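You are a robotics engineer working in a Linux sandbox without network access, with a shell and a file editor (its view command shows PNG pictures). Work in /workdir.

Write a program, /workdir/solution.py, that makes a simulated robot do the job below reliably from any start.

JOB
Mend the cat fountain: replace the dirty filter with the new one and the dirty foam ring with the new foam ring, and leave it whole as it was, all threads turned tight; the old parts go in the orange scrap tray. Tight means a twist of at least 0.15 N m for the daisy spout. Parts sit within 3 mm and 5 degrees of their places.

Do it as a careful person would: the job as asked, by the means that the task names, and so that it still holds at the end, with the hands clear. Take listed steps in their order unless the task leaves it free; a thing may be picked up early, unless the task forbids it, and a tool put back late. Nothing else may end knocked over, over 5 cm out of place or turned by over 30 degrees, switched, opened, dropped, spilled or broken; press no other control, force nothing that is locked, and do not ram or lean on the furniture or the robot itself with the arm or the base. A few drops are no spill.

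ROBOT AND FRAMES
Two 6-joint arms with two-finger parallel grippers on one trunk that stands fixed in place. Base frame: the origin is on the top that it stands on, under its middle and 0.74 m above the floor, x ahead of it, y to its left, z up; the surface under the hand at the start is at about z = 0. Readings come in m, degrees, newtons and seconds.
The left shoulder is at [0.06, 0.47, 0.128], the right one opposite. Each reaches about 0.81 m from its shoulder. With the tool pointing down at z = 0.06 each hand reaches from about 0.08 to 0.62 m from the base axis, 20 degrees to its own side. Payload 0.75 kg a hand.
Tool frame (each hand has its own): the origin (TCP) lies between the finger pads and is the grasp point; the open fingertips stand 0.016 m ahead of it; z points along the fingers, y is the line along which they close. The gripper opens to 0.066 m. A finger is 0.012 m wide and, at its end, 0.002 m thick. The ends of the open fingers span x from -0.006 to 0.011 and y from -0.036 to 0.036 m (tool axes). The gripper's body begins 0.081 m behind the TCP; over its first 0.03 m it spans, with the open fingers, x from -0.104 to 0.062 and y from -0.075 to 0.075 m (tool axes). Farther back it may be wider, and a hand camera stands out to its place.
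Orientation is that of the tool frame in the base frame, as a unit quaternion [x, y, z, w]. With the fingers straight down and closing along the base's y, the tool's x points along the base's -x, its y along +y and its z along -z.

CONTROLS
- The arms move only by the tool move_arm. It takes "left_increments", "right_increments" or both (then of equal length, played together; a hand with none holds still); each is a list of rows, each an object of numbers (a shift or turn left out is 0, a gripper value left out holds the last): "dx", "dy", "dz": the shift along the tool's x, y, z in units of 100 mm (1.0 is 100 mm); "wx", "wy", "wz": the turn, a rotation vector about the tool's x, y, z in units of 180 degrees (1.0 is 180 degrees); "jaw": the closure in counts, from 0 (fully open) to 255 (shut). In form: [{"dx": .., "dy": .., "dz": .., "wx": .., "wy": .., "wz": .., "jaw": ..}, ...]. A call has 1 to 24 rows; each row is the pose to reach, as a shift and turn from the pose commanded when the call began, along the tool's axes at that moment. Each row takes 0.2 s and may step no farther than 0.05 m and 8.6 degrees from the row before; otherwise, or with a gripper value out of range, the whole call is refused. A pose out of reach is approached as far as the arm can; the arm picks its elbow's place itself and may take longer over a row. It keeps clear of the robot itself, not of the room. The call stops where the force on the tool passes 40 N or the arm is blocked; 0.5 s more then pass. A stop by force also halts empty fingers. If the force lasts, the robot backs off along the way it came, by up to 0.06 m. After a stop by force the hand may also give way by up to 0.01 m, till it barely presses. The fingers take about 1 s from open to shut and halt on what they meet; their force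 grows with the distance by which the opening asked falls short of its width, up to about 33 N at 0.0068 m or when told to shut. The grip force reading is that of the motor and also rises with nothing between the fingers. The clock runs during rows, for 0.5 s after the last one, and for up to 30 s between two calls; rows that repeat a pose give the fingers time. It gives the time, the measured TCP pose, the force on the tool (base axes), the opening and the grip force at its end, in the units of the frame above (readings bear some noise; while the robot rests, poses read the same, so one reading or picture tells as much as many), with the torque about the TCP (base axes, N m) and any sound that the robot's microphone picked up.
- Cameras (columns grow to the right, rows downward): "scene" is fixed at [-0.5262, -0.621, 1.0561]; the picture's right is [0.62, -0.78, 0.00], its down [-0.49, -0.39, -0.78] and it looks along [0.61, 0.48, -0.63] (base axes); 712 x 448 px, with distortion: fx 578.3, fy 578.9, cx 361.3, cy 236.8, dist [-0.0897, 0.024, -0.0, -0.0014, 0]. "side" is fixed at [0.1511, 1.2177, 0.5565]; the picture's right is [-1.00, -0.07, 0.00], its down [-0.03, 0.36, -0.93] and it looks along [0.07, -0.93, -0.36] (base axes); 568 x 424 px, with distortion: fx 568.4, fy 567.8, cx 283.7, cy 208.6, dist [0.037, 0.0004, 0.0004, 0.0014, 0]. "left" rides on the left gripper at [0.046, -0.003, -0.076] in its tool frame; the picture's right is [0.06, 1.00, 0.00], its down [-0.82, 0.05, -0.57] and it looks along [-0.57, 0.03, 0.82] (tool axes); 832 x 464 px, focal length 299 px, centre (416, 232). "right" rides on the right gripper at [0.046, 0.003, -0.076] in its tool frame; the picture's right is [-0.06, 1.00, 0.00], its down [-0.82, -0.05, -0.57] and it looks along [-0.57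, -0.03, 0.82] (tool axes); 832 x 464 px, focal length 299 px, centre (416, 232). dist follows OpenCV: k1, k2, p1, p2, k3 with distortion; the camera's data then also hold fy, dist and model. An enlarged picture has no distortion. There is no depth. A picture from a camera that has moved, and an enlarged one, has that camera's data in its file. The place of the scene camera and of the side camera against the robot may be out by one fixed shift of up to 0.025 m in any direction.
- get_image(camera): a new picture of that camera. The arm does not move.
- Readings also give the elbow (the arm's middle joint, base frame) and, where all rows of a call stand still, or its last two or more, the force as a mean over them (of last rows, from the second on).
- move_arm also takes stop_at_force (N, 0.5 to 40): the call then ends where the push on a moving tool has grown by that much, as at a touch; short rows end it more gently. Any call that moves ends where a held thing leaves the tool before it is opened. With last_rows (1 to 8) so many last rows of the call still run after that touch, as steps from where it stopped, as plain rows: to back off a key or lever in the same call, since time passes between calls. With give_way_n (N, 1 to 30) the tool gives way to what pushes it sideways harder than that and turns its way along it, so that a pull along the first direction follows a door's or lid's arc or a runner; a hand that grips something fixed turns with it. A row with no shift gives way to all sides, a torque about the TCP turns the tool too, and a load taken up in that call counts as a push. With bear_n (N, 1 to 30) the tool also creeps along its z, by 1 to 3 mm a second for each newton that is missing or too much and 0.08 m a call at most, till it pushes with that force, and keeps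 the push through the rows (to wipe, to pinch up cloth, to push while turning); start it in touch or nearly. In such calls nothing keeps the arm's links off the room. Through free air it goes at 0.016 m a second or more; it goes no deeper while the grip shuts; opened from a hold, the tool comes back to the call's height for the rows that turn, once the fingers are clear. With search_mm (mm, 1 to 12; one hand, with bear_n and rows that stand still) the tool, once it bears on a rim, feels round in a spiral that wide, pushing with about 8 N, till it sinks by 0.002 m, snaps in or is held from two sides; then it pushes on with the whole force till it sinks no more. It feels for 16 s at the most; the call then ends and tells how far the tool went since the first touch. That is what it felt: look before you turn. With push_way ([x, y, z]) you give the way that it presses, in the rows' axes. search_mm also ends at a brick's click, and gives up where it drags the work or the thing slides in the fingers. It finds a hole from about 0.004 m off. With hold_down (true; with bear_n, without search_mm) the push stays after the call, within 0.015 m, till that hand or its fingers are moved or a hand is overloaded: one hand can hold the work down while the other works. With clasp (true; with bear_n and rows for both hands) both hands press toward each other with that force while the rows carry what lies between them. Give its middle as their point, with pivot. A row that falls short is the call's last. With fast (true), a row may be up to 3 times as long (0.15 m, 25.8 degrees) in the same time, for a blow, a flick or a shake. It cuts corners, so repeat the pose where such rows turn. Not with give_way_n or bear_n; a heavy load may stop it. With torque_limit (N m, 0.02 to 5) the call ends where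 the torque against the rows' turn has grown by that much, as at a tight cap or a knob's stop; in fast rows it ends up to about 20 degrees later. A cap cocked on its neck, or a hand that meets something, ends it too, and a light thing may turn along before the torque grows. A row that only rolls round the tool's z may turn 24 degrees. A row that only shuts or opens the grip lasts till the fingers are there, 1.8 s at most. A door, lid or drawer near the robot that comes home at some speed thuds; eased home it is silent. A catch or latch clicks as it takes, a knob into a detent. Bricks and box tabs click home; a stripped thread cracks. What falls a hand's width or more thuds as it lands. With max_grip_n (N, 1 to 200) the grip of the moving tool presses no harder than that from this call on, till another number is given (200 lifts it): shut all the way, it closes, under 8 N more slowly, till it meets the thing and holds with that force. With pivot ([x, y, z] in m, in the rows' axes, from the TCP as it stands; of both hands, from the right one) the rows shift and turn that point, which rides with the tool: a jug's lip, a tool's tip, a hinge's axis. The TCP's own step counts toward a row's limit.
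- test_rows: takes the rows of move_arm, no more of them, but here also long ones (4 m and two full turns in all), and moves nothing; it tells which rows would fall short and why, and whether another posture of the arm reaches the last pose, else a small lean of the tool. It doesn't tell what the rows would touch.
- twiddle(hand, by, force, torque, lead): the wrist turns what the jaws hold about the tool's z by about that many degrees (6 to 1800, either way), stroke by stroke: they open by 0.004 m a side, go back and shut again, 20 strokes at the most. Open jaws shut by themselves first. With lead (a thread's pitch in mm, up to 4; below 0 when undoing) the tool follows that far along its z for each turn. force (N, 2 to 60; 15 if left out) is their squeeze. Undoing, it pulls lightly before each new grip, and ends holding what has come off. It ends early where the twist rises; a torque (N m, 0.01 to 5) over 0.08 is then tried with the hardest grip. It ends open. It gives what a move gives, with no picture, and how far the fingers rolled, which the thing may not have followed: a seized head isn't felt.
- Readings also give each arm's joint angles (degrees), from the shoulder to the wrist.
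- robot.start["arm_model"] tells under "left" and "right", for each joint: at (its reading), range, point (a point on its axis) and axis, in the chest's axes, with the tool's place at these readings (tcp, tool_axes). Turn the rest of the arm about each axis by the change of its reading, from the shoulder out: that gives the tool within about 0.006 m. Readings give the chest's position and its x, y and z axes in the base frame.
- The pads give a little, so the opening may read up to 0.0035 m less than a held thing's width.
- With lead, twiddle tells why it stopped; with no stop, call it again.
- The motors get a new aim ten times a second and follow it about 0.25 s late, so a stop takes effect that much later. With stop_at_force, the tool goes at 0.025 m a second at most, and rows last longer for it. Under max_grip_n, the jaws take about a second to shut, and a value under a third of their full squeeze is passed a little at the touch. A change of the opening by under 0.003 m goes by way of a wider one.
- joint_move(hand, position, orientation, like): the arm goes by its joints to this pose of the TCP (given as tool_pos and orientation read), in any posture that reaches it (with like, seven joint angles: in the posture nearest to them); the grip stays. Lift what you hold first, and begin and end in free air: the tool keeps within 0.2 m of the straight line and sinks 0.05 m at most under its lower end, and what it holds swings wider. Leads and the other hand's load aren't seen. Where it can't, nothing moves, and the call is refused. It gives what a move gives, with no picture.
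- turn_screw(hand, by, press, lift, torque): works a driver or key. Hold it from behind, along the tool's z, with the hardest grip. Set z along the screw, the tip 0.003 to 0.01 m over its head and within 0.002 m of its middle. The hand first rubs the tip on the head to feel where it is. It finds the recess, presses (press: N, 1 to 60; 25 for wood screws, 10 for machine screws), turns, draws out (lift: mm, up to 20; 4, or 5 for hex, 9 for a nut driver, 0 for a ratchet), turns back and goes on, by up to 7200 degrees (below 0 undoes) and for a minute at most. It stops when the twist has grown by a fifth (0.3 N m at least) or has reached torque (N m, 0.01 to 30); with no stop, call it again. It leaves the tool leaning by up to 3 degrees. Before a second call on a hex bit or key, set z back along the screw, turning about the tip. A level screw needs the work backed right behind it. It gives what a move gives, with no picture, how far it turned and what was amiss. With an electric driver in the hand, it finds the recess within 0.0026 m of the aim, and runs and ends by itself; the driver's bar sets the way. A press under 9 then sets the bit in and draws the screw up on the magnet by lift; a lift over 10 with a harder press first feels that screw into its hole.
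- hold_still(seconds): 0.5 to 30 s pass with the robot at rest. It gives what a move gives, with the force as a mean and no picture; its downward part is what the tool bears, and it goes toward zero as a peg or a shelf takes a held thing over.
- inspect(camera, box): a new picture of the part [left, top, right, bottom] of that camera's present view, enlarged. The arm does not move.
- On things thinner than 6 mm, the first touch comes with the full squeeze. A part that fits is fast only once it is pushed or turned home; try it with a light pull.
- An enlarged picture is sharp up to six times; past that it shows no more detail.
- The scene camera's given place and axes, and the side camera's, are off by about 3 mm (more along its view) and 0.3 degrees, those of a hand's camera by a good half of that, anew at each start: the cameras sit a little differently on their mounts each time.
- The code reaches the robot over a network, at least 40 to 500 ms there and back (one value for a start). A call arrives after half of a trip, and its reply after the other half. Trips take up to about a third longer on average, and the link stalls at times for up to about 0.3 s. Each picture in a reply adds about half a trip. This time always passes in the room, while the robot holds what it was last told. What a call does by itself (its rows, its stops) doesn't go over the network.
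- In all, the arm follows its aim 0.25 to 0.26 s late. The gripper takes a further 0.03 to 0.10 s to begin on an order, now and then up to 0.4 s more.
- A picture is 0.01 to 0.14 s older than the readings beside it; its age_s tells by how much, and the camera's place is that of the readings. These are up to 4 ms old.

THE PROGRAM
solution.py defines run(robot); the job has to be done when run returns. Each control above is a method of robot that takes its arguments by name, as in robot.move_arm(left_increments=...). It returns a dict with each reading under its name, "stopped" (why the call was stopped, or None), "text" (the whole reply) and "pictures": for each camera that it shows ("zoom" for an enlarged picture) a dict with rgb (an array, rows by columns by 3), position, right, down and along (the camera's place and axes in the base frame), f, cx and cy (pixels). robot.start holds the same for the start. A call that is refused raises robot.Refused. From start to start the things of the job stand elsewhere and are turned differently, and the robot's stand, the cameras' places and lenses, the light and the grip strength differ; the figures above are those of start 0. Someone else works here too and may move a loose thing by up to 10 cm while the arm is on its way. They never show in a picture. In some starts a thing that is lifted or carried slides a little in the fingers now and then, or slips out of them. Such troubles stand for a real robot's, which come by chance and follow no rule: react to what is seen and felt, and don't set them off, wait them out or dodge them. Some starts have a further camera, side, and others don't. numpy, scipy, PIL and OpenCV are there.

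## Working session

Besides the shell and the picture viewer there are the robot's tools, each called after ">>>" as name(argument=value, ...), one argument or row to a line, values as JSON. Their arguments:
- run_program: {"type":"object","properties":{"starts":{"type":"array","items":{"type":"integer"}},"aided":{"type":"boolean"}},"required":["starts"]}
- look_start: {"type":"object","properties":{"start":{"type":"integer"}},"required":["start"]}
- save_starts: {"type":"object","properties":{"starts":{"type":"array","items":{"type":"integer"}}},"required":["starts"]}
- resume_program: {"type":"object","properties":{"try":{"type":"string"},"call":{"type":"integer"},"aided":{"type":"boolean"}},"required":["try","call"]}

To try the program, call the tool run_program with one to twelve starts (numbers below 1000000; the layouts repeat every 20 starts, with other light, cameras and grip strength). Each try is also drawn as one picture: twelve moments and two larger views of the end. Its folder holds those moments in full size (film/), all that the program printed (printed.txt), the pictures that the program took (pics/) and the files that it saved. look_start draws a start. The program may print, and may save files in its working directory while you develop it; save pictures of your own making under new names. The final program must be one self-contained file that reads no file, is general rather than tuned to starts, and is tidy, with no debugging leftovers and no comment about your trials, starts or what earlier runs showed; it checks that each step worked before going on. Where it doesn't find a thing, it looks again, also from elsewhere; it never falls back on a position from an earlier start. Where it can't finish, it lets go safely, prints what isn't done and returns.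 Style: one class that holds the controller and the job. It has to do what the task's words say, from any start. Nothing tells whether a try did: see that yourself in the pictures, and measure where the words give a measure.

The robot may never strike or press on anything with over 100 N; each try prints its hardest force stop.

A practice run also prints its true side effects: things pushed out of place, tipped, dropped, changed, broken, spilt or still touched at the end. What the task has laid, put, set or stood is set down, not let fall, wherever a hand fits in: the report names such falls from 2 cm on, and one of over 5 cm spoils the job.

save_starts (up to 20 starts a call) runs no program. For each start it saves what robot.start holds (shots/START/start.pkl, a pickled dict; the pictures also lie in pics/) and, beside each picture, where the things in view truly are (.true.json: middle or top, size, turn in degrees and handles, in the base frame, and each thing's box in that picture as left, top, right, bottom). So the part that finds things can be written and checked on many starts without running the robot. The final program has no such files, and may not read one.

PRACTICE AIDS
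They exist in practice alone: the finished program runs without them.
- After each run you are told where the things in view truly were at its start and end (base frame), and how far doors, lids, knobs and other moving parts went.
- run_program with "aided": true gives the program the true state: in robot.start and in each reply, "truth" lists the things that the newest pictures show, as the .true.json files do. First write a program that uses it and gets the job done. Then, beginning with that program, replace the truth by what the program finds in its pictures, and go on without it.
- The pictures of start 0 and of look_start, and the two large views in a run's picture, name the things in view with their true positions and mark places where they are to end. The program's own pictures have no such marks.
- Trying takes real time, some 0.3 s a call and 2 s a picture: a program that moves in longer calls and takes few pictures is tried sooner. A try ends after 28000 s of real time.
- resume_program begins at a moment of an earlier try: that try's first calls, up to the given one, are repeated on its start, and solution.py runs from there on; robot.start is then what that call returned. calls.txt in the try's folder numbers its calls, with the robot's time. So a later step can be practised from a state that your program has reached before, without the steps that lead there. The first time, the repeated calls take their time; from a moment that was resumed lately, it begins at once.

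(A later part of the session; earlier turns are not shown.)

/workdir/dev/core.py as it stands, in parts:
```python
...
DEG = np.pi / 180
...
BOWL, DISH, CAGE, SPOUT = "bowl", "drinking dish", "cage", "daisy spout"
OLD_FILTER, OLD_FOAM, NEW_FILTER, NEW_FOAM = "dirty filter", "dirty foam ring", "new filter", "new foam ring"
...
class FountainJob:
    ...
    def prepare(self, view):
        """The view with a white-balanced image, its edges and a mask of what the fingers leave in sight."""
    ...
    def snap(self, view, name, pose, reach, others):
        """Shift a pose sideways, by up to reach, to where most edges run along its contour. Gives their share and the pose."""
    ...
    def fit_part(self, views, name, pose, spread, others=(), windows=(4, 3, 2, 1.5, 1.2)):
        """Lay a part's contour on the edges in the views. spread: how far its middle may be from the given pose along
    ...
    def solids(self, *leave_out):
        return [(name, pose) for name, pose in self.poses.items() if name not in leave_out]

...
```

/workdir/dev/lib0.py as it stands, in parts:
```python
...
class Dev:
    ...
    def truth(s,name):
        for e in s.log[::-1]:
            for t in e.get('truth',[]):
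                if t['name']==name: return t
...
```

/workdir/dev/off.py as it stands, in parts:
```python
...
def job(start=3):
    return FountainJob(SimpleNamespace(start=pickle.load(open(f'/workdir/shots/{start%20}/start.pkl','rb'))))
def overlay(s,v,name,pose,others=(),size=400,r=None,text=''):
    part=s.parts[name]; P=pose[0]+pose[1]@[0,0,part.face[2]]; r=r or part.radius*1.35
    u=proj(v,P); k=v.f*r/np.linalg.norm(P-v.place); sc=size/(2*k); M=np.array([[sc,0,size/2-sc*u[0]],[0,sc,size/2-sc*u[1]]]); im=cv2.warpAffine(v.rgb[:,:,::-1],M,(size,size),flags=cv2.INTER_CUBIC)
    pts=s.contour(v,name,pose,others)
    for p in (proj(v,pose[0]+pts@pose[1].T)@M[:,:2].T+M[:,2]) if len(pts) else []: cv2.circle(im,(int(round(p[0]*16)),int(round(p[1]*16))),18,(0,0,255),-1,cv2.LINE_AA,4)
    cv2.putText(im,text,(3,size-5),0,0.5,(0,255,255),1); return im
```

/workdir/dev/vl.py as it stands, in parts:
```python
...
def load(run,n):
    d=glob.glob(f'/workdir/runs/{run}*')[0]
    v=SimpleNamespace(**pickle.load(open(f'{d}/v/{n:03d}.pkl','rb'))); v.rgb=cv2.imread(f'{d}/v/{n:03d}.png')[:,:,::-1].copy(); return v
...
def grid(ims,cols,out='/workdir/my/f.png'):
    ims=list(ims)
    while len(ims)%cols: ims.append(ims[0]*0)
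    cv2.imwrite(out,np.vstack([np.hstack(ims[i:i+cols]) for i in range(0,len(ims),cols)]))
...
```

```bash
cd /workdir/dev && cat k_job.py k_end.py
```

```text
    # ---------------------------------------------------------------- keeping track of the parts

    def note(self, name, pose):
        """Keep a part's measured pose. Its turn about its own axis does not show, and stays as it was."""
        self.poses[name] = (pose[0], self.aligned(self.poses.get(name, pose)[1], pose[1][:, 2]))

    def by_the_bowl(self, name):
        return np.linalg.norm((self.poses[name][0] - self.poses[BOWL][0])[:2]) < 0.108

    def see_bowl(self, view, reach=0.0):
        """Measure the fountain's place, by the dish while that is on, else by the bowl's rim. Gives whether it was seen."""
        if DISH in self.stack:
            found = self.find_dashes(view, self.poses[DISH][0])
            if found:
                self.put_bowl(found.middle)
        else:
            steps, (place, axes) = np.arange(-reach, reach + 0.001, 0.04), self.poses[BOWL]
            found = self.best_fit([view], BOWL, [((place + [x, y, 0], axes), [0.004, 0.004, 0.0005, 0.2 * DEG])
                                                 for x in steps for y in steps], 0.025)
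            if found:
                self.put_bowl(found.pose[0])
        return found is not None

    def see(self, views, name, centre, reach=0.0):
        """Measure a part where it is thought to be or, failing that, within reach of centre. Gives whether it was seen."""
        if name == BOWL or name in self.stack:
            return self.see_bowl(views[-1]) or (reach > 0 and self.see_bowl(views[-1], reach))
        if name == DISH:
            found = self.find_dashes(views[-1], self.poses[DISH][0] * [1, 1, 0])
            if found:
                self.note(name, (np.r_[found.middle, 0], np.eye(3)))
            return found is not None
        found = None
        if name in self.poses:
            spread = [0.004, 0.004, 0.005, 6 * DEG] if self.by_the_bowl(name) else [0.004, 0.004, 0.0015, DEG]
            found = self.best_fit(views, name, [(self.poses[name], spread)], 0.015)
        if reach and (found is None or found.support < 0.75):
            found = max(filter(None, (found, self.spot_part(views, name, centre, reach))), key=lambda fit: fit.support, default=None)
        if found:
            self.note(name, found.pose)
        return found is not None

    def see_held(self, hand):
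        """Check that the hand still holds its part, and measure how that sits in the fingers. Gives the view."""
        arm, view = self.arms[hand], self.look(hand)
        name, (place, axes) = arm.holds, self.poses[arm.holds]
        if not self.grips(hand, name):
            raise Trouble(f"the {name} has left the {hand} hand")
        if name == DISH:
            found = self.find_dashes(view, place)
        else:
            spread = [0.002, 0.002, 0.002, (0.3 if name == SPOUT else 4) * DEG]
            found = self.best_fit([view], name, [((place + view.tool[:, 2] * shift, axes), spread)
                                                 for shift in (0, -0.003, 0.003, 0.006)], 0.008)
        if found:
            self.note(name, found.pose)
            arm.in_hand = self.compose(self.inverse((view.tcp, view.tool)), self.poses[name])
        return view

    def grips(self, hand, name):
        return abs(self.gap(hand) - self.parts[name].width + 0.001) < 0.005

    def circle(self, centre):
        """Views of a place from above and from several sides."""
        hand = self.by_nearness(centre)[0]
        for side, back in ((0, 0.05), (60, 0.08), (-60, 0.08), (0, 0.16), (120, 0.06), (-120, 0.06)):
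            poses = (self.viewpoint(hand, centre, side * DEG, back + more, 0.19, (8 - 200 * more) * DEG) for more in (0, 0.06, 0.12))
            pose = next(filter(None, poses), None)
            if pose:
                self.travel(hand, *pose)
                yield self.look(hand)

    def search(self, name):
        """Look for a part where it was last, then in the bowl, then all over the table."""
        for centre in [self.poses[known][0] for known in dict.fromkeys((name, BOWL)) if known in self.poses]:
            for view in self.circle(centre):
                if self.see([view], name, centre, 0.16):
                    return
        if not any(self.see([view], name, view.place, 0.4) for view in map(self.prepare, self.look_all_over())):
            raise Trouble(f"the {name} is nowhere to be seen")

    def find_tray(self, hand):
        """Look at the tray, past the side of what the hand holds; failing that, look all over the table."""
        views = []
        for side, back in ((0.11, 0.0), (-0.11, 0.0), (0.11, 0.08), (-0.11, 0.08)) if self.tray else ():
            aim = self.tray[0][:2] + side * self.heading(self.bearing(hand, self.tray[0]) + np.pi / 2)
            pose = self.viewpoint(hand, aim, 0, back, 0.19)
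            if pose:
                self.travel(hand, *pose)
                views.append(self.look(hand))
                if self.see_tray(views):
                    return
        self.tray = None
        if not self.see_tray(self.look_all_over()):
            raise Trouble("the scrap tray is nowhere to be seen")

    # ---------------------------------------------------------------- taking and setting down

    def opening_for(self, name):
        return min(OPEN, self.parts[name].width + 0.012)

    def grasp_pose(self, name, tool):
        part, (foot, axes) = self.parts[name], self.poses[name]
        pads = foot + axes[:, 2] * (part.grip - PAD + 0.004 * abs(tool[:, 0] @ axes[:, 2]))
        return pads - tool @ [0.002 * (name in RINGS), 0, PAD], tool

    def plan_grasp(self, hand, name, lean):
        """The best grasp of a part, with the hand leaning against its axis by lean at least."""
        pitches = np.array([0, -10, 10, -20, 20] if name in RINGS else [0]) * DEG
        tilt = self.aligned(np.eye(3), self.poses[name][1][:, 2] if self.lean_of(self.poses[name]) > 3 * DEG else UP)
        choices = []
        for yaw in self.bearing(hand, self.poses[name][0]) + np.arange(0, 360, 15) * DEG:
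            for pitch in pitches[np.abs(pitches) >= min(-lean, pitches.max()) - DEG]:
                place, tool = self.grasp_pose(name, tilt @ self.downward(yaw, pitch))
                choices.append((place, tool, 3 * pitch ** 2 + 0.1 * (pitch > 0) + 2 * self.lean_of((place, tool)) ** 2))
        return self.easiest(hand, name, self.opening_for(name), choices)

    def approach(self, hand, name, lean):
        """Bring the open fingers round a part."""
        self.set_fingers(hand, OPEN)
        for _ in range(4):
            place, tool = self.plan_grasp(hand, name, lean)
            before, views = self.poses[name], []
            for side in (0,) if name in self.stack or not self.by_the_bowl(name) else (-0.03, 0.03):
                self.travel(hand, place + side * tool[:, 1] * [1, 1, 0], tool)
                views.append(self.look(hand))
            if not self.see(views, name, before[0], 0.12):
                self.search(name)
                self.travel(hand, place, tool)
            if np.linalg.norm(self.poses[name][0] - before[0]) < 0.006 and self.poses[name][1][:, 2] @ before[1][:, 2] > np.cos(5 * DEG):
                break
        else:
            raise Trouble(f"the {name} does not stay in one place")
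        hover = UP * (self.parts[name].height + 0.03 - self.parts[name].grip)
        if self.by_the_bowl(name) and name not in self.stack:
            hover[2] = max(hover[2], 0.1 - place[2])
        self.set_fingers(hand, self.opening_for(name))
        self.settle(hand, self.grasp_pose(name, tool)[0] + hover, tool)
        if name not in self.stack:
            before = self.poses[name][0]
            if not self.see(views + [self.look(hand)], name, before) or np.linalg.norm(self.poses[name][0] - before) > 0.008:
                raise Trouble(f"the {name} is no longer under the hand")
        place = self.grasp_pose(name, tool)[0]
        if not self.glide(hand, place, tool, stride=0.008) and self.pose(hand)[0][2] > place[2] + 0.005:
            raise Trouble(f"the fingers cannot get round the {name}")

    def close_on(self, hand, name):
        self.set_fingers(hand, 0, self.parts[name].force)
        if not self.grips(hand, name):
            self.set_fingers(hand, self.opening_for(name))
            raise Trouble(f"the fingers missed the {name}")

    def pick(self, hand, name, lean):
        """Take a part and lift it clear."""
        arm, part = self.arms[hand], self.parts[name]
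        self.approach(hand, name, lean)
        if name == SPOUT and name in self.stack:
            self.unscrew(hand)
        else:
            self.close_on(hand, name)
        place, tool = self.pose(hand)
        foot, axes = self.compose(self.inverse((place, tool)), self.poses[name])
        arm.holds, arm.in_hand = name, (foot * [1, 0, 1], self.aligned(axes, axes[:, 2] * [1, 0, 1]))
        if self.by_the_bowl(name):
            self.stack = [other for other in self.stack if other != name]
            self.glide(hand, place + UP * max(part.entry - self.poses[name][0][2], 0.005), tool, stride=0.012)
        self.rise(hand)
        self.see_held(hand)

    def carrying_pose(self, hand, foot, yaw):
        """The tool pose that holds its part upright, turned by yaw, with its foot there."""
        return self.compose((foot, self.turn(UP * yaw)), self.inverse(self.arms[hand].in_hand))

    def plan_setting(self, hand, foot):
        """The best turn in which to set the held part down there; dish and cage keep the one that they had."""
        name, yaws = self.arms[hand].holds, np.arange(-180, 180, 10) * DEG
        choices = [(*self.carrying_pose(hand, foot, yaw), 3 * abs(yaw) * (name in (DISH, CAGE))) for yaw in yaws]
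        tool = self.easiest(hand, name, self.opening_for(name), choices)[1]
        return self.angle_of((tool @ self.arms[hand].in_hand[1])[:, 0])

    def lower(self, hand, foot, yaw, start):
        """Lower the held part, from this height of its foot on, until it rests. Gives how far above foot it does."""
        place, tool = self.carrying_pose(hand, foot, yaw)
        self.settle(hand, place + UP * (start - foot[2]), tool)
        self.glide(hand, place - UP * 0.006, tool, stride=0.003)
        return self.pose(hand)[0][2] - place[2]

    def release(self, hand):
        """Let go of the part where it rests, and go up."""
        arm, (place, tool) = self.arms[hand], self.pose(hand)
        name, arm.holds = arm.holds, None
        self.poses[name] = self.compose((place, tool), arm.in_hand)
        self.bear(hand)
        self.set_fingers(hand, self.opening_for(name))
        self.glide(hand, place + UP * (self.parts[name].height + 0.024 - self.parts[name].grip), tool)
        self.rise(hand)
        self.set_fingers(hand, OPEN)

    def set_down(self, hand, foot):
        """Set the held part down on the table or in the tray."""
        name, yaw = self.arms[hand].holds, self.plan_setting(hand, foot)
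        self.travel(hand, *self.carrying_pose(hand, foot, yaw))
        self.see_held(hand)
        self.move(hand, *self.carrying_pose(hand, foot + UP * 0.035, yaw), step=0.02)
        if self.lower(hand, foot, yaw, foot[2] + 0.018) > 0.009:
            self.spots[len(self.spots)] = (foot, self.parts[name].radius)
            raise Trouble(f"something lies where the {name} was to go")
        self.release(hand)
        self.poses[name] = (np.r_[self.poses[name][0][:2], foot[2]], self.aligned(self.poses[name][1], UP))
        if not self.see([self.look(hand)], name, foot, 0.08):
            self.search(name)

    def lean_between(self, hand, name, goal):
        """The lean with which a hand carries a part from its place to goal; None if it cannot."""
        leans = [self.lean_for(hand, place) for place in (self.poses[name][0], goal)]
        return None if None in leans else min(leans)

    def set_aside(self, name, hands=None):
        """Move a part to a clear spot that these hands reach."""
        hand = self.by_nearness(self.poses[name][0])[0]
        spot = self.choose_spot(name, hands or [hand])
        lean = self.lean_between(hand, name, spot)
        if lean is None:
            raise Trouble(f"the {name} is out of reach")
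        self.pick(hand, name, lean)
        self.set_down(hand, spot)

    def fetch(self, name, goal):
        """Take a part in a hand that reaches goal, handing it over by way of the table if need be. Gives that hand."""
        for _ in range(3):
            hands = [self.main] if name in (DISH, SPOUT) else self.by_nearness(goal)
            leans = {hand: self.lean_between(hand, name, goal) for hand in hands}
            hand = max((hand for hand in hands if leans[hand] is not None), key=leans.get, default=None)
            if hand:
                self.pick(hand, name, leans[hand])
                return hand
            self.set_aside(name, HANDS)
        raise Trouble(f"neither hand can bring the {name} to its place")

    # ---------------------------------------------------------------- the spout's thread

    def regrip_spout(self, hand, wrist, foot):
        """Turn the open hand back to this wrist angle, centre it on the spout, whose foot is at this height, and take hold."""
        self.bear(hand)
        self.roll(hand, wrist - self.wrist(hand))
        self.see_bowl(self.look(hand))
        self.settle(hand, self.poses[BOWL][0] + UP * (foot + self.parts[SPOUT].grip), self.downward(self.yaw(hand)))
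        self.close_on(hand, SPOUT)

    def unscrew(self, hand):
        """Turn the spout, which stands between the open fingers, until it lifts without the fountain."""
        part = self.parts[SPOUT]
        for stroke in range(7):
            self.regrip_spout(hand, WRIST_END, min(part.seat + stroke * THREAD_LEAD * WRIST_END / np.pi, THREAD_START))
            if stroke == 0:
                self.bear(hand, 0.002)
                self.roll(hand, -20 * DEG, step=4 * DEG)
            self.bear(hand)
            stopped = self.roll(hand, -WRIST_END - self.wrist(hand), THREAD_LEAD, step=8 * DEG)
            if stopped:
                raise Trouble(f"the spout does not turn freely ({stopped})")
            if stroke >= 3:
                place, tool = self.pose(hand)
                self.glide(hand, place + UP * 0.008, tool, stride=0.004)
                dish = self.find_dashes(self.look(hand), self.poses[DISH][0])
                if dish and dish.pose[0][2] < self.parts[DISH].seat + 0.003:
                    self.poses[SPOUT] = (self.pose(hand)[0] - UP * part.grip, np.eye(3))
                    return
                self.glide(hand, place, tool, stride=0.003)
                self.bear(hand)
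            self.set_fingers(hand, OPEN)
        raise Trouble("the spout does not come off")

    def twist(self, hand):
        return self.state[hand + "_moment"][2]

    def tighten(self, hand, idle):
        """Turn on in small steps. Gives whether the twist has risen to tight."""
        for step in range(30):
            if self.wrist(hand) > WRIST_END + 8 * DEG or (step > 14 and self.twist(hand) - idle < 0.06):
                break
            self.roll(hand, 1.5 * DEG)
            self.call("hold_still", seconds=0.5)
            if self.twist(hand) - idle > TWIST:
                return True
        return False

    def screw(self, hand):
        """Turn the spout, which is held on the riser's tip, until it is tight; then open the fingers."""
        turned, twists = 0.0, []
        while turned < 6 * 2 * np.pi:
            if self.wrist(hand) > WRIST_END - 15 * DEG:
                self.bear(hand)
                self.set_fingers(hand, OPEN)
                self.regrip_spout(hand, -WRIST_END, max(THREAD_START - THREAD_LEAD * turned / (2 * np.pi), self.parts[SPOUT].seat))
            self.bear(hand, 0.002 * (turned < 400 * DEG))
            before, step = self.wrist(hand), (7 if turned < 700 * DEG else 3.5) * DEG
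            stopped = self.roll(hand, min(WRIST_END - before, 23 * step), THREAD_LEAD, step, torque_limit=0.12)
            turned += self.wrist(hand) - before
            if not stopped:
                twists.append(self.twist(hand))
            elif self.tighten(hand, np.median(twists or [0.05])):
                self.set_fingers(hand, OPEN)
                if turned < 600 * DEG:
                    raise Trouble("the spout jams before it is home")
                return
        self.set_fingers(hand, OPEN)
        raise Trouble("the spout's thread does not catch")

    # ---------------------------------------------------------------- the job

    def in_tray(self, name):
        return (np.abs((self.poses[name][0] - self.tray[0]) @ self.tray[1]) < [*(TRAY_HALF - 0.02), 0.025]).all()

    def tray_place(self, name):
        """The end of the tray that is farther from the other old part, else the one nearer to the fountain."""
        ends = [self.tray[0] + way * 0.034 * self.tray[1][:, 0] for way in (-1, 1)]
        others = [self.poses[other][0] for other in (OLD_FILTER, OLD_FOAM) if other != name and self.in_tray(other)]
        return max(ends, key=lambda end: np.linalg.norm(end - others[0]) if others else -np.linalg.norm(end - self.poses[BOWL][0]))

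    def scrap(self, name):
        """Put an old part in the tray."""
        if self.tray is None:
            self.find_tray(self.main)
        if not self.in_tray(name):
            hand = self.fetch(name, self.tray_place(name))
            self.find_tray(hand)
            self.set_down(hand, self.tray_place(name))
        if not self.in_tray(name):
            raise Trouble(f"the {name} is not in the tray")

    def slip_on(self, hand):
        """Lower the held part over the riser as far as it goes by itself, feeling round for the way in."""
        name, part = self.arms[hand].holds, self.parts[self.arms[hand].holds]
        rest = THREAD_START if name == SPOUT else part.seat
        yaw = self.plan_setting(hand, self.poses[BOWL][0] + UP * rest)
        self.travel(hand, *self.carrying_pose(hand, self.poses[BOWL][0], yaw))
        if name == SPOUT:
            yaw += WRIST_END + self.wrist(hand)
            self.roll(hand, -WRIST_END - self.wrist(hand))
        for shift in [0, 0, *(0.0017 * np.exp(np.arange(5) * 0.4j * np.pi)), *(0.0032 * np.exp(np.arange(8) * 0.25j * np.pi))]:
            self.move(hand, *self.carrying_pose(hand, self.poses[BOWL][0] + UP * (part.entry + 0.015), yaw), step=0.008)
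            view = self.see_held(hand)
            if name != DISH and not self.see([view], BOWL, None, 0.12):
                raise Trouble("the fountain is not where it was")
            if self.lower(hand, self.poses[BOWL][0] + [np.real(shift), np.imag(shift), rest], yaw, part.entry + 0.012) < 0.004:
                return
            self.glide(hand, *self.carrying_pose(hand, self.poses[BOWL][0] + UP * (part.entry + 0.005), yaw))
        raise Trouble(f"the {name} does not go on")

    def check_seated(self, hand, name):
        """Make sure by eye that the top part sits in its place."""
        part, view = self.parts[name], self.look(hand)
        if not self.see([view], BOWL, None):
            self.search(BOWL)
            view = self.look(hand)
        seat = self.poses[name]
        if name == DISH:
            found = self.find_dashes(view, seat[0])
        else:
            spread = [0.001, 0.001, 0.003, (1 if name == SPOUT else 3) * DEG]
            found = self.best_fit([view], name, [((seat[0] + UP * rise, seat[1]), spread) for rise in (0, 0.006, 0.012)], 0.003)
        if not found or np.linalg.norm(found.pose[0] - seat[0]) > 0.004 or self.lean_of(found.pose) > (1.2 if name == DISH else 5) * DEG:
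            raise Trouble(f"the {name} does not sit in its place")

    def mount(self, name):
        """Put a part on the riser."""
        if name == DISH and not self.see([self.look(self.main)], BOWL, None):
            self.search(BOWL)
        hand = self.fetch(name, self.poses[BOWL][0])
        self.slip_on(hand)
        self.stack.append(name)
        if name == SPOUT:
            self.arms[hand].holds = None
            self.screw(hand)
            self.rise(hand)
        else:
            self.release(hand)
        self.put_bowl(self.poses[BOWL][0])
        self.check_seated(hand, name)

    def gather(self):
        """Find the new parts, so that the hands keep clear of them."""
        for name in (NEW_FOAM, NEW_FILTER):
            if name not in self.poses:
                self.search(name)

    def take_out(self, name):
        if self.by_the_bowl(name):
            self.set_aside(name)

    def free_hands(self):
        """Set down what is still held, look for what was lost, and raise the open hands."""
        for hand, arm in self.arms.items():
            name = arm.holds
            if name and self.grips(hand, name):
                self.set_down(hand, self.choose_spot(name, [hand]))
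            elif not arm.parked:
                arm.holds = None
                self.set_fingers(hand, min(OPEN, self.gap(hand) + 0.012))
                self.rise(hand)
                if name:
                    self.poses[name] = (self.pose(hand)[0] * [1, 1, 0], self.aligned(self.poses[name][1], UP))
                    self.set_fingers(hand, OPEN)
                    self.search(name)

    def attempt(self, step, *arguments):
        for tries in range(1, TRIES + 1):
            try:
                if tries > 1:
                    self.free_hands()
                return step(*arguments)
            except Trouble as trouble:
                if tries == TRIES:
                    raise
                print(f"Trying again: {trouble}.")

    def plan(self):
        self.survey()
        self.choose_spot(OLD_FILTER, HANDS)
        self.choose_spot(DISH, [self.main])

    def steps(self):
        steps = [("look over the table", self.plan)]
        steps += [(f"take off the {name}", self.take_out, name) for name in (SPOUT, DISH, CAGE)]
        steps += [("find the new parts", self.gather)]
        steps += [(f"scrap the {name}", self.scrap, name) for name in (OLD_FILTER, OLD_FOAM)]
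        steps += [("clear the bowl", self.take_out, NEW_FILTER)]
        return steps + [(f"put on the {name}", self.mount, name) for name in (NEW_FOAM, NEW_FILTER, CAGE, DISH, SPOUT)]

    def withdraw(self):
        """Let go of everything safely and take both hands away."""
        for action, *arguments in [(self.free_hands,)] + [(self.park, hand) for hand in HANDS]:
            try:
                action(*arguments)
            except Trouble as trouble:
                print(f"While withdrawing: {trouble}.")

    def mend(self):
        steps = self.steps()
        for done, (_, step, *arguments) in enumerate(steps):
            try:
                self.attempt(step, *arguments)
            except Trouble as trouble:
                print(f"Giving up: {trouble}. Not done: {', '.join(what for what, *_ in steps[done:])}.")
                break
        else:
            print("The fountain is mended and the old parts are in the tray.")
        self.withdraw()


def run(robot):
    FountainJob(robot).mend()
```

```bash
cd /workdir/dev && cat dbg.py x13.py xw.py x14.py ov.sh lg.sh; ls /workdir /workdir/runs 2>/dev/null | head -80
```

```text
import pickle, sys, glob, os, copy
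import numpy as np, cv2
np.set_printoptions(precision=4,suppress=True,linewidth=200)
LOG=None
def log(*a):
    global LOG
    if LOG is None: LOG=open('dbg.txt','a',buffering=1)
    print(*a,file=LOG)
def make(Base):
    class Dbg(Base):
        def __init__(s,robot,resume=None):
            s.truths={}; s.views=[]
            if resume:
                d=pickle.load(open(resume,'rb')); s.__dict__.update(d); s.robot=robot; s.views=[]; s.parts={n:s.new_part(**f) for n,f in Base.__init__.__globals__['PARTS'].items()}
                if 'left_tool_pos' in robot.start: s.state=robot.start
            else:
                s.ncall=0; Base.__init__(s,robot)
            s.take(robot.start)
        def take(s,r):
            for t in r.get('truth') or []: s.truths[t['name']+('' if 'centre' in t else ' top')]=t
        def call(s,control,**kw):
            r=Base.call(s,control,**kw); s.ncall+=1; s.take(r)
            h=kw.get('hand') or ('left' if 'left_increments' in kw else 'right' if 'right_increments' in kw else None)
            ex={k:v for k,v in r.items() if k not in('text','pictures','truth','time_s','taken') and not k.startswith(('left_','right_','chest','left joints','right joints')) and v is not None}
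            short={k:(len(v) if k.endswith('increments') else v) for k,v in kw.items()}
            if h:
                p,R=s.pose(h); tilt=np.degrees(R[:2,2])
                log(f'#{s.ncall} t={r["time_s"]:.0f}',control,short,'p',np.round(p*1e3,1),'tilt',tilt.round(1),'yaw %.0f'%np.degrees(s.yaw(h)),'F',r[h+'_ft_force'],'Mz',r[h+'_moment'][2],'gap %.1f'%(r[h+'_finger_gap']*1e3),r[h+'_gripper_force'],ex or '')
            elif control!='get_image': log(f'#{s.ncall}',control,short,ex or '')
            return r
        def send(s,h,commands,**o):
            q0=s.joints(h); r=Base.send(s,h,commands,**o); a=s.arms[h]
            pickle.dump((s.ncall,h,q0,a.command,s.joints(h),a.bias,a.play,s.state[h+'_ft_force'],s.state[h+'_moment'],len(commands),a.holds,r),open('dyn.pkl','ab')); return r
        def snapshot(s,hand):
            v=Base.snapshot(s,hand); v.n=s.ncall; v.truth=copy.deepcopy(s.truths); s.keep(v); log(f'#{s.ncall} look',hand); return v
        def fit_arm(s,h,S):
            r=Base.fit_arm(s,h,S); log('   fit',h,len(S),len(S[-1].pixels),'%.2f'%r[0],r[1]); return r
        def keep(s,v):
            os.makedirs('v',exist_ok=True); d=dict(v.__dict__); d.pop('rgb'); pickle.dump(d,open(f'v/{v.n:03d}.pkl','wb')); cv2.imwrite(f'v/{v.n:03d}.png',v.rgb[:,:,::-1],[cv2.IMWRITE_PNG_COMPRESSION,1])
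        def checkpoint(s,tag=''):
            d={k:v for k,v in s.__dict__.items() if k not in('robot','views','parts')}; d['state']={k:v for k,v in s.state.items() if k!='pictures'}; d['room']=None if s.room is None else s.room.astype(np.float32)
            pickle.dump(d,open(f'ck{s.ncall}.pkl','wb')); log('CHECKPOINT',s.ncall,tag)
        def tell(s,*names):
            for n in names:
                t=s.truths.get(n); log('   truth',n,t and {k:t[k] for k in('centre','size','yaw','tilt','foot_top_z') if k in t})
        def zoom(s,cam,point,r,tag):
            from lib0 import project
            p=s.call('get_image',camera=cam)['pictures'][cam]; u=project(p,np.array(point,float))[0]; k=p['f']*r/np.linalg.norm(point-p['position'])
            H,W=p['rgb'].shape[:2]; box=[int(max(0,u[0]-k*W/H)),int(max(0,u[1]-k)),int(min(W,u[0]+k*W/H)),int(min(H,u[1]+k))]
            z=s.call('inspect',camera=cam,box=box)['pictures']['zoom']; cv2.imwrite(f'z_{tag}.png',z['rgb'][:,:,::-1]); return z
        TN={'bowl':'cat fountain','cage':'filter cage'}
        def true(s,n):
            t=s.truths.get(s.TN.get(n,n)); return None if t is None else np.r_[t['centre'][:2],t['foot_top_z'][0]]
        def cmp(s,n,tag=''):
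            t=s.true(n); T=s.truths.get(s.TN.get(n,n),{})
            if n in s.poses: log('  ~',tag,n,(s.poses[n][0]*1e3).round(1),'lean %.1f'%np.degrees(s.lean_of(s.poses[n])),'err',None if t is None else ((s.poses[n][0]-t)*1e3).round(1),'true tilt',T.get('tilt'),'yaw',T.get('yaw'))
        def best_fit(s,views,name,guesses,reach):
            f=Base.best_fit(s,views,name,guesses,reach)
            if f or len(guesses)<5: log('  fit',name,len(views),len(guesses),f and ('sup %.2f n %d like %.2f'%(f.support,f.count,f.likeness),(f.pose[0]*1e3).round(1).tolist(),'%.1f'%np.degrees(s.lean_of(f.pose))))
            return f
        def find_dashes(s,v,level):
            f=Base.find_dashes(s,v,level)
            if s.main: log('  dashes',f and (len(f.pixels),(f.pose[0]*1e3).round(1).tolist(),'%.1f'%np.degrees(s.lean_of(f.pose))))
            return f
        def see(s,views,name,*a):
            r=Base.see(s,views,name,*a); s.cmp(name,'see %s'%r); return r
        def see_held(s,h):
            v=Base.see_held(s,h); a=s.arms[h]; s.cmp(a.holds,'held'); log('  in_hand',(a.in_hand[0]*1e3).round(1),np.degrees(a.in_hand[1][:2,2]).round(1)); return v
        def see_tray(s,views):
            r=Base.see_tray(s,views); t=s.truths.get('orange scrap tray',{}); log('  ~ tray',r,s.tray and (s.tray[0],round(np.degrees(s.angle_of(s.tray[1][:,0])))),t.get('centre'),t.get('yaw')); return r
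        def glide(s,h,place,tool,**k):
            r=Base.glide(s,h,place,tool,**k); log('  glide',r,((s.pose(h)[0]-place)*1e3).round(1)); return r
        def lower(s,*a):
            r=Base.lower(s,*a); log('  LOWER %.1f'%(r*1e3)); return r
        def easiest(s,hand,name,opening,choices):
            p,R=Base.easiest(s,hand,name,opening,choices); log('  easiest',hand,name,(p*1e3).round(),'yaw %.0f'%np.degrees(s.angle_of(R[:,1])-np.pi/2),'z',R[:,2].round(2),'crowd %.2f'%s.crowding(name,s.hand_points(opening),p,R)); return p,R
        def free_hands(s):
            import traceback; log('@ RETRY'); Base.free_hands(s)
    for n in('approach','pick','set_down','slip_on','check_seated','search','screw','unscrew','tighten','release','find_tray'):
        def w(s,*a,_n=n,_f=getattr(Base,n),**k):
            log('>',_n,*[x for x in a if isinstance(x,str)],f't={s.state["time_s"]:.0f}')
            try: return _f(s,*a,**k)
            except Exception as e:
                if not getattr(e,'told',0): log('@ TROUBLE in',_n,f'#{s.ncall}',repr(e)); e.told=1
                raise
        setattr(Dbg,n,w)
    return Dbg
def run(robot):
    import time, traceback
    resume=open('/workdir/dev/resume.txt').read().split() if robot.start['time_s']>1 else None
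    s=Dbg(robot,resume and resume[0]); first=getattr(s,'next_step',0); last=int(resume[1]) if resume and len(resume)>1 else 99
    for i,(what,step,*args) in enumerate(s.steps()):
        if i<first or i>last: continue
        log('@ STEP',i,what,f'#{s.ncall} t={s.state["time_s"]:.0f} cpu={time.process_time():.0f} {time.strftime("%H:%M")}')
        try: s.attempt(step,*args)
        except Exception as e:
            log('@ FAILED',traceback.format_exc()); print('failed',what,repr(e)); return
        s.next_step=i+1; s.checkpoint(what)
    s.withdraw()
    log('@ DONE',s.state['time_s'],time.process_time())
    for n in ('cat fountain','daisy spout','drinking dish','filter cage','new filter','new foam ring','dirty filter','dirty foam ring'): s.tell(n)
def resumed(robot):
    import glob,pickle
    t=robot.start['time_s']
    for f in open('/workdir/dev/resume.txt').read().split('\n'):
        if f.strip():
            f=f.split()
            if abs(pickle.load(open(f[0],'rb'))['state']['time_s']-t)<8: return Dbg(robot,f[0]),f[1:]
    raise SystemError('no checkpoint for %s'%t)
def rep(s,h,name,tag):
    s.call('get_image',camera=h); b=s.truths['cat fountain']; r=s.truths[name]; d=np.array(r['centre'])-b['centre']
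    log('@ ',tag,'bowl',b['centre'],b.get('tilt'),b.get('yaw'),'ring',r['centre'],r.get('tilt'),r.get('yaw'),'rel r %.0f z %.0f'%(np.hypot(*d[:2])*1e3,d[2]*1e3+47),'tcp',(s.pose(h)[0]*1e3).round(1),'F',s.state[h+'_ft_force'],'M',s.state[h+'_moment'],'gap %.1f'%(s.gap(h)*1e3))
def resumed(robot):
    import glob,pickle
    t=robot.start['time_s']
    for f in open('/workdir/dev/resume.txt').read().split('\n'):
        if f.strip():
            f=f.split()
            if abs(pickle.load(open(f[0],'rb'))['state']['time_s']-t)<8: return Dbg(robot,f[0]),f[1:]
    raise SystemError('no checkpoint for %s'%t)
def rep(s,h,name,tag):
    s.call('get_image',camera=h); b=s.truths['cat fountain']; r=s.truths[name]; d=np.array(r['centre'])-b['centre']
    log('@ ',tag,'bowl',b['centre'],b.get('tilt'),b.get('yaw'),'ring',r['centre'],r.get('tilt'),r.get('yaw'),'rel r %.0f z %.0f'%(np.hypot(*d[:2])*1e3,d[2]*1e3+47),'tcp',(s.pose(h)[0]*1e3).round(1),'F',s.state[h+'_ft_force'],'M',s.state[h+'_moment'],'gap %.1f'%(s.gap(h)*1e3))
def run(robot):
    s,_=resumed(robot); h='left'; n=NEW_FOAM
    s.approach(h,n,0); rep(s,h,n,'open')
    s.set_fingers(h,0); rep(s,h,n,'shut')
    p,R=s.pose(h)
    try:
        for k in (2,4,6,8):
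            s.glide(h,p+UP*k*0.001,R,stride=0.002); rep(s,h,n,f'up {k}')
        for k in range(3):
            s.call('hold_still',seconds=8); rep(s,h,n,'held')
        for ax in (0,1,2):
            for a in (8,-8,8,-8,0):
                s.move(h,p+UP*0.008,R@s.turn(np.eye(3)[ax]*a*DEG)); rep(s,h,n,f'wiggle {ax} {a}')
        for k in (12,16,20):
            s.glide(h,p+UP*k*0.001,R,stride=0.002); rep(s,h,n,f'up {k}')
    except Trouble as e: log('@',e)
#!/bin/bash
# overview of a batch: troubles only
for d in /workdir/runs/$1_start*; do echo "== $(basename $d) $(grep '^@ STEP' $d/dbg.txt | tail -1 | cut -c1-80) $(grep -c . $d/calls.txt)"; grep -E '^@ (TROUBLE|DONE)' $d/dbg.txt | cut -c1-${2:-150}; done
#!/bin/bash
# compact view of a debug log
cat /workdir/runs/$1*/dbg.txt | grep -v hold_still | sed -e "s/move_arm {'\(.\)[a-z]*_increments': /mv \1/" -e "s/'centre': //" -e "s/'foot_top_z': //" | cut -c1-${2:-160}
/workdir:
dev
my
pics
runs
shots
solution.py
start0

/workdir/runs:
002_start1
003_start3
004_start11
004_start19
004_start26
004_start6
005_start3
006_start3
006_start30
007_start3
008_start3
009_start3
010_start3
011_start3
012_start3
013_start3
014_start3
015_start0
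015_start1
015_start12
015_start13
015_start16
015_start17
015_start5
015_start8
015_start9
016_start3
017_start1
017_start12
017_start3
018_start12
018_start13
018_start6
019_start3
020_start3
021_start3
022_start0
022_start1
022_start10
022_start13
022_start14
022_start16
022_start17
022_start19
022_start2
022_start4
022_start8
022_start9
023_start8
024_start16
```

```bash
cd /workdir/dev && ./ov.sh 022 | head -70; ./lg.sh 022_start17 170 | awk '/^#69[5-9] /,/^#706 /' | head -40
```

```text
== 022_start0 @ STEP 5 scrap the dirty filter #256 t=442 cpu=43 23:31 404
@ TROUBLE in set_down #279 Trouble('the left hand cannot reach for the dirty filter')
@ TROUBLE in set_down #322 Trouble('the left hand cannot reach for the dirty filter')
@ TROUBLE in set_down #364 Trouble('the left hand cannot reach for the dirty filter')
@ TROUBLE in set_down #404 Trouble('the left hand cannot reach for the dirty filter')
== 022_start1 @ STEP 12 put on the daisy spout #614 t=1077 cpu=69 23:43 775
@ DONE 1400.9 76.890787369
== 022_start10 @ STEP 4 find the new parts #268 t=408 cpu=42 23:29 331
@ TROUBLE in search #283 Trouble('the right hand has no way there')
@ TROUBLE in search #299 Trouble('the right hand has no way there')
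@ TROUBLE in search #315 Trouble('the right hand has no way there')
@ TROUBLE in search #331 Trouble('the right hand has no way there')
== 022_start13 @ STEP 5 scrap the dirty filter #260 t=462 cpu=38 23:30 413
@ TROUBLE in set_down #282 Trouble('the left hand cannot reach for the dirty filter')
@ TROUBLE in set_down #326 Trouble('the left hand cannot reach for the dirty filter')
@ TROUBLE in set_down #366 Trouble('the left hand cannot reach for the dirty filter')
@ TROUBLE in set_down #413 Trouble('the left hand cannot reach for the dirty filter')
== 022_start14 @ STEP 12 put on the daisy spout #770 t=1070 cpu=82 23:42 879
@ DONE 1247.8 87.86025521
== 022_start16 @ STEP 8 put on the new foam ring #472 t=681 cpu=62 23:37 616
@ TROUBLE in set_down #291 Trouble('the left hand cannot reach for the dirty filter')
@ TROUBLE in pick #512 Trouble('the left hand met something (stopped in row 3 (left hand): the held thing left the tool; the commanded pose is now the
@ TROUBLE in pick #545 Trouble('the left hand met something (stopped in row 3 (left hand): the held thing left the tool; the commanded pose is now the
@ TROUBLE in pick #577 Trouble('the left hand met something (stopped in row 3 (left hand): the held thing left the tool; the commanded pose is now the
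@ TROUBLE in pick #616 Trouble('the left hand met something (stopped in row 3 (left hand): the held thing left the tool; the commanded pose is now the
== 022_start17 @ STEP 8 put on the new foam ring #654 t=943 cpu=80 23:40 737
@ TROUBLE in pick #553 Trouble('the left hand met something (stopped in row 3 (left hand): the held thing left the tool; the commanded pose is now the
@ TROUBLE in pick #577 Trouble('the left hand met something (stopped in row 3 (left hand): the held thing left the tool; the commanded pose is now the
@ TROUBLE in pick #601 Trouble('the left hand met something (stopped in row 3 (left hand): the held thing left the tool; the commanded pose is now the
@ TROUBLE in slip_on #704 Trouble('the fountain is not where it was')
@ TROUBLE in approach #733 Trouble('the left hand has no way there')
@ TROUBLE in approach #735 Trouble('the left hand has no way there')
@ TROUBLE in approach #737 Trouble('the left hand has no way there')
== 022_start19 @ STEP 12 put on the daisy spout #599 t=862 cpu=66 23:39 766
@ TROUBLE in approach #365 Trouble('the new foam ring is no longer under the hand')
@ DONE 1115.1 75.045294717
== 022_start2 @ STEP 0 look over the table #0 t=0 cpu=1 23:19 157
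== 022_start4 @ STEP 12 put on the daisy spout #611 t=992 cpu=76 23:42 721
@ DONE 1194.2 81.293582939
== 022_start8 @ STEP 8 put on the new foam ring #385 t=600 cpu=58 23:34 489
@ TROUBLE in pick #418 Trouble('the left hand met something (stopped in row 3 (left hand): the held thing left the tool; the commanded pose is now the
@ TROUBLE in pick #450 Trouble('the left hand met something (stopped in row 3 (left hand): the held thing left the tool; the commanded pose is now the
@ TROUBLE in pick #481 Trouble('the left hand met something (stopped in row 3 (left hand): the held thing left the tool; the commanded pose is now the
@ TROUBLE in approach #489 Trouble('the left hand has no way there')
== 022_start9 @ STEP 8 put on the new foam ring #698 t=1238 cpu=88 23:45 705
@ TROUBLE in approach #699 Trouble('the left hand has no way there')
@ TROUBLE in approach #701 Trouble('the left hand has no way there')
@ TROUBLE in approach #703 Trouble('the left hand has no way there')
@ TROUBLE in approach #705 Trouble('the left hand has no way there')
#695 t=994 mv l3} p [244.4 116.   98.8] tilt [-12.8 -10.3] yaw 42 F [-0.7, -0.5, -9.2] Mz 0.12 gap 49.6 15.2 
#696 t=995 mv l2} p [243.5 117.  107.5] tilt [-13. -10.] yaw 41 F [-2.1, -0.6, -8.1] Mz 0.15 gap 49.6 15.3 
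#697 t=996 mv l2} p [244.1 117.4 115.2] tilt [-12.5 -10.3] yaw 42 F [0.8, 0.4, -8.3] Mz 0.12 gap 49.6 15.3 
  glide True [0.4 0.3 0.3]
#698 t=997 mv l1} p [243.9 117.5 135.1] tilt [-12.4 -10.4] yaw 42 F [-0.6, 0.5, -8.7] Mz 0.13 gap 49.6 16.2 
#700 look left
  fit new foam ring 1 4 ('sup 0.84 n 78 like 1.00', [242.2, 115.2, 112.1], '1.4')
  ~ held new foam ring [242.2 115.2 112.1] lean 1.4 err [ 4.2  0.2 -5.9] true tilt 0 yaw -93.0
  in_hand [-4.4 -0.8 23.6] [17.2 -0.2]
> slip_on left t=998
  easiest left new foam ring [295. 148.  54.] yaw -48 z [-0.2   0.22 -0.95] crowd 1.13
#701 t=1003 mv l20} p [295.9 145.9 132.7] tilt [-11.7  12.5] yaw -48 F [3.7, -4.1, -3.0] Mz 0.07 gap 49.6 16.2 
#702 t=1004 mv l1} p [297.  147.8 131.9] tilt [-11.9  12.5] yaw -48 F [10.4, -14.8, 1.2] Mz -0.01 gap 49.6 16.9 
#704 look left
  fit new foam ring 1 4 ('sup 0.81 n 78 like 0.97', [295.3, 149.6, 108.0], '0.6')
  ~ held new foam ring [295.3 149.6 108. ] lean 0.6 err [ 4.3 -2.4 -6. ] true tilt 1 yaw 177.0
  in_hand [-4.4 -0.9 23.6] [17.1  0.2]
  fit bowl 1 1 None
  ~ see False bowl [292.8 149.4   0. ] lean 0.0 err [10.8 -1.6  0. ] true tilt 0 yaw -37.0
@ TROUBLE in slip_on #704 Trouble('the fountain is not where it was')
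@ RETRY
> set_down left t=1005
  easiest left new foam ring [263. -20.  24.] yaw -18 z [-0.28  0.09 -0.95] crowd 0.19
#705 t=1009 mv l8} p [264.2 -19.8 130.4] tilt [-16.8   5.9] yaw -18 F [-5.4, 10.8, -1.0] Mz 0.08 gap 49.6 16.2 
#707 look left
  fit new foam ring 1 4 ('sup 0.95 n 78 like 0.99', [260.1, -19.5, 111.8], '0.6')
  ~ held new foam ring [260.1 -19.5 111.8] lean 0.6 err [ 2.1 -1.5 -1.2] true tilt 1 yaw -154.0
  in_hand [-1.8 -1.1 19.5] [17.3  0.1]
#708 t=1012 mv l6} p [264.5 -21.3  50. ] tilt [-16.5   5.5] yaw -18 F [2.5, -4.6, 5.4] Mz -0.09 gap 49.6 15.4 
#709 t=1014 mv l8} p [264.4 -19.1  31.3] tilt [-16.7   5.9] yaw -18 F [-7.1, 14.3, -4.3] Mz 0.01 gap 49.6 16.1 
#710 t=1017 mv l8} p [266.1 -22.5  39.3] tilt [-16.3   5.3] yaw -18 F [-6.2, 13.6, -3.6] Mz 0.04 gap 49.6 16.4 
#711 t=1019 mv l8} p [263.4 -19.1  29.5] tilt [-16.7   6. ] yaw -18 F [-2.0, 3.0, -4.2] Mz 0.06 gap 49.6 16.7 
#712 t=1021 mv l8} p [264.8 -19.9  35.7] tilt [-16.4   5.5] yaw -18 F [8.3, -14.5, -0.3] Mz -0.06 gap 49.6 16.1 
#713 t=1022 mv l1} p [264.5 -19.7  32.1] tilt [-16.4   5.4] yaw -18 F [4.0, -7.9, 3.1] Mz -0.06 gap 49.6 16.3 
#714 t=1023 mv l1} p [265.  -20.6  31.7] tilt [-16.3   5.2] yaw -18 F [-0.2, 2.1, 1.8] Mz -0.06 gap 49.6 15.8 
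#715 t=1024 mv l1} p [264.1 -19.6  28.5] tilt [-16.3   5.2] yaw -18 F [4.4, -7.6, 3.5] Mz -0.06 gap 49.6 16.3 
#716 t=1024 mv l1} p [265.6 -18.7  27. ] tilt [-16.4   5.3] yaw -18 F [-5.2, 10.1, 1.9] Mz -0.04 gap 49.6 16.0 
#717 t=1025 mv l1} p [263.5 -20.6  24.5] tilt [-16.3   5.3] yaw -18 F [-4.5, 10.5, 2.3] Mz -0.06 gap 49.6 16.0 
#718 t=1026 mv l1} p [263.9 -20.9  19.9] tilt [-16.3   5.2] yaw -18 F [1.9, -4.1, 4.9] Mz -0.11 gap 49.6 16.1 
#719 t=1027 mv l1} p [264.3 -20.1  17.8] tilt [-16.4   5.2] yaw -18 F [-4.1, 7.3, 5.6] Mz -0.05 gap 49.6 15.8 
```

```bash
cd /workdir/dev && cat v1.py vl.py off.py sheet.py; ls ../runs/022_start17 | head -30; cat ../runs/022_start1/printed.txt | tail -20
```

```text
from vl import *
import sys,glob
r=sys.argv[1]; hand=sys.argv[2]; a,b=int(sys.argv[3]),int(sys.argv[4]); cols=int(sys.argv[5]) if len(sys.argv)>5 else 4
fs=sorted(int(f.split('/')[-1][:-4]) for f in glob.glob(f'/workdir/runs/{r}/v/*.png')); ims=[]; W=1560//cols
for n in fs:
    if a<=n<=b:
        v=load(r,n)
        if hand in('any',v.hand):
            im=cv2.resize(v.rgb[:,:,::-1],(W,W*464//832),interpolation=cv2.INTER_AREA); cv2.putText(im,f'{n}',(5,im.shape[0]-6),0,0.6,(0,255,255),2); ims.append(im)
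grid(ims[:cols*5],cols)
import pickle,cv2,numpy as np,glob
from types import SimpleNamespace
np.set_printoptions(precision=4,suppress=True,linewidth=200)
def load(run,n):
    d=glob.glob(f'/workdir/runs/{run}*')[0]
    v=SimpleNamespace(**pickle.load(open(f'{d}/v/{n:03d}.pkl','rb'))); v.rgb=cv2.imread(f'{d}/v/{n:03d}.png')[:,:,::-1].copy(); return v
def cam(v): return dict(C=v.place,Rc=v.axes,f=v.f,cx=v.centre[0]+.5,cy=v.centre[1]+.5,rgb=v.rgb)
def proj(v,P):
    l=(np.asarray(P)-v.place)@v.axes.T; return l[...,:2]/l[...,2:]*v.f+v.centre
def crop(v,P,r,size=480,circles=(),c=None):
    u=proj(v,P); k=v.f*r/np.linalg.norm(np.asarray(P)-v.place); s=size/(2*k)
    M=np.array([[s,0,size/2-s*u[0]],[0,s,size/2-s*u[1]]]); im=cv2.warpAffine(v.rgb[:,:,::-1],M,(size,size),flags=cv2.INTER_CUBIC)
    for q in circles:
        rr,z=q[:2]; cc=q[2] if len(q)>2 else (c if c is not None else P)
        a=np.arange(36)*np.pi/18; w=proj(v,np.c_[cc[0]+rr*np.cos(a),cc[1]+rr*np.sin(a),0*a+z])@M[:,:2].T+M[:,2]
        for p in w: cv2.circle(im,(int(round(p[0]*16)),int(round(p[1]*16))),16,(0,0,255),-1,cv2.LINE_AA,4)
    return im
def grid(ims,cols,out='/workdir/my/f.png'):
    ims=list(ims)
    while len(ims)%cols: ims.append(ims[0]*0)
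    cv2.imwrite(out,np.vstack([np.hstack(ims[i:i+cols]) for i in range(0,len(ims),cols)]))
def scatter(x,y,c=None,title='',size=(300,300),xl=None,yl=None):
    x=np.asarray(x,float); y=np.asarray(y,float); W,H=size; im=np.full((H,W,3),255,np.uint8)
    xl=xl or (x.min()-1e-6,x.max()+1e-6); yl=yl or (y.min()-1e-6,y.max()+1e-6)
    X=lambda v:int(20+(v-xl[0])/(xl[1]-xl[0])*(W-30)); Y=lambda v:int(H-20-(v-yl[0])/(yl[1]-yl[0])*(H-40))
    cv2.line(im,(X(0),0),(X(0),H),(200,200,200)); cv2.line(im,(0,Y(0)),(W,Y(0)),(200,200,200))
    for i in range(len(x)):
        k=0 if c is None else c[i]; cv2.circle(im,(X(x[i]),Y(y[i])),2,(int(max(0,-k)*255),int((1-abs(k))*160),int(max(0,k)*255)),-1)
    cv2.putText(im,title,(3,12),0,0.42,(0,0,0)); cv2.putText(im,'x %.3g..%.3g y %.3g..%.3g'%(*xl,*yl),(3,H-4),0,0.4,(0,0,0)); cv2.rectangle(im,(0,0),(W-1,H-1),(0,0,0)); return im
# offline harness
import pickle,glob,sys,time,os
from vl import *
src=''.join(open('/workdir/dev/'+f).read() for f in('k_head.py','k_kin.py','k_cal.py','k_see.py','k_map.py','k_job.py') if os.path.exists('/workdir/dev/'+f)); exec(compile(src,'core','exec'))
def job(start=3):
    return FountainJob(SimpleNamespace(start=pickle.load(open(f'/workdir/shots/{start%20}/start.pkl','rb'))))
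def overlay(s,v,name,pose,others=(),size=400,r=None,text=''):
    part=s.parts[name]; P=pose[0]+pose[1]@[0,0,part.face[2]]; r=r or part.radius*1.35
    u=proj(v,P); k=v.f*r/np.linalg.norm(P-v.place); sc=size/(2*k); M=np.array([[sc,0,size/2-sc*u[0]],[0,sc,size/2-sc*u[1]]]); im=cv2.warpAffine(v.rgb[:,:,::-1],M,(size,size),flags=cv2.INTER_CUBIC)
    pts=s.contour(v,name,pose,others)
    for p in (proj(v,pose[0]+pts@pose[1].T)@M[:,:2].T+M[:,2]) if len(pts) else []: cv2.circle(im,(int(round(p[0]*16)),int(round(p[1]*16))),18,(0,0,255),-1,cv2.LINE_AA,4)
    cv2.putText(im,text,(3,size-5),0,0.5,(0,255,255),1); return im
import sys,cv2,numpy as np,glob
def sheet(files,out,cols=3,w=660):
    ims=[]
    for f in files:
        i=cv2.imread(f); h=int(w*464/832); s=min(w/i.shape[1],h/i.shape[0]); i=cv2.resize(i,None,fx=s,fy=s,interpolation=cv2.INTER_AREA)
        t=np.zeros((h,w,3),np.uint8); t[:min(h,i.shape[0]),:min(w,i.shape[1])]=i[:h,:w]
        cv2.putText(t,f.split('/')[-1][:-4],(5,h-8),0,0.6,(0,255,255),2); ims.append(t)
    while len(ims)%cols: ims.append(ims[0]*0)
    cv2.imwrite(out,np.vstack([np.hstack(ims[i:i+cols]) for i in range(0,len(ims),cols)]))
if __name__=='__main__':
    sheet(sys.argv[3:],'/workdir/my/f.png',int(sys.argv[1]),int(sys.argv[2]))
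calls.txt
ck151.pkl
ck250.pkl
ck291.pkl
ck335.pkl
ck341.pkl
ck437.pkl
ck532.pkl
ck654.pkl
dbg.txt
dyn.pkl
film
film.png
pics
printed.txt
solution.py
v
```

```bash
cd /workdir/dev && cat > t5.py <<'E'
from off import *
s=job(17); d=pickle.load(open('/workdir/runs/022_start17/ck654.pkl','rb')); d.pop('state'); s.__dict__.update(d)
v=s.prepare(load('022_start17',704))
s.poses[NEW_FOAM]=(np.array([.2953,.1496,.108]),np.eye(3))
print(v.truth['cat fountain']); print({k:v_[0] for k,v_ in s.poses.items()})
ims=[]
for c in ([.2928,.1494,0],[.2855,.150,0]):
    pose=(np.array(c),np.eye(3)); oth=s.solids(BOWL)
    sn=s.snap(v,BOWL,pose,0.025,oth); f=s.fit_part([v],BOWL,sn[1],[0.004, 0.004, 0.0005, 0.2 * DEG],oth)
    print(sn[0],sn[1][0],f.pose[0],f.support,f.count)
    ims.append(overlay(s,v,BOWL,f.pose,oth,size=700,r=0.14))
grid(ims,2)
E
python3 t5.py
```

```text
{'name': 'cat fountain', 'centre': [0.282, 0.151, 0.047], 'size': [0.192, 0.192, 0.094], 'yaw': -37.0, 'tilt': 0, 'foot_top_z': [0.0, 0.094]}
{'bowl': array([0.2928, 0.1494, 0.    ]), 'dirty foam ring': array([ 0.2622, -0.296 ,  0.0025]), 'dirty filter': array([ 0.261 , -0.233 ,  0.0039]), 'cage': array([ 0.1421,  0.2371, -0.0029]), 'drinking dish': array([0.3081, 0.3876, 0.    ]), 'daisy spout': array([ 0.1218,  0.1326, -0.0009]), 'new foam ring': array([0.2953, 0.1496, 0.108 ]), 'new filter': array([ 0.4217,  0.5199, -0.0005])}
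0.79426914 [ 0.2869  0.1497 -0.    ] [ 0.2877  0.1504 -0.0008] 0.4695330585473752 53
0.8821688 [ 0.2845  0.149  -0.    ] [0.2844 0.1495 0.0001] 0.9322742906397948 53
```

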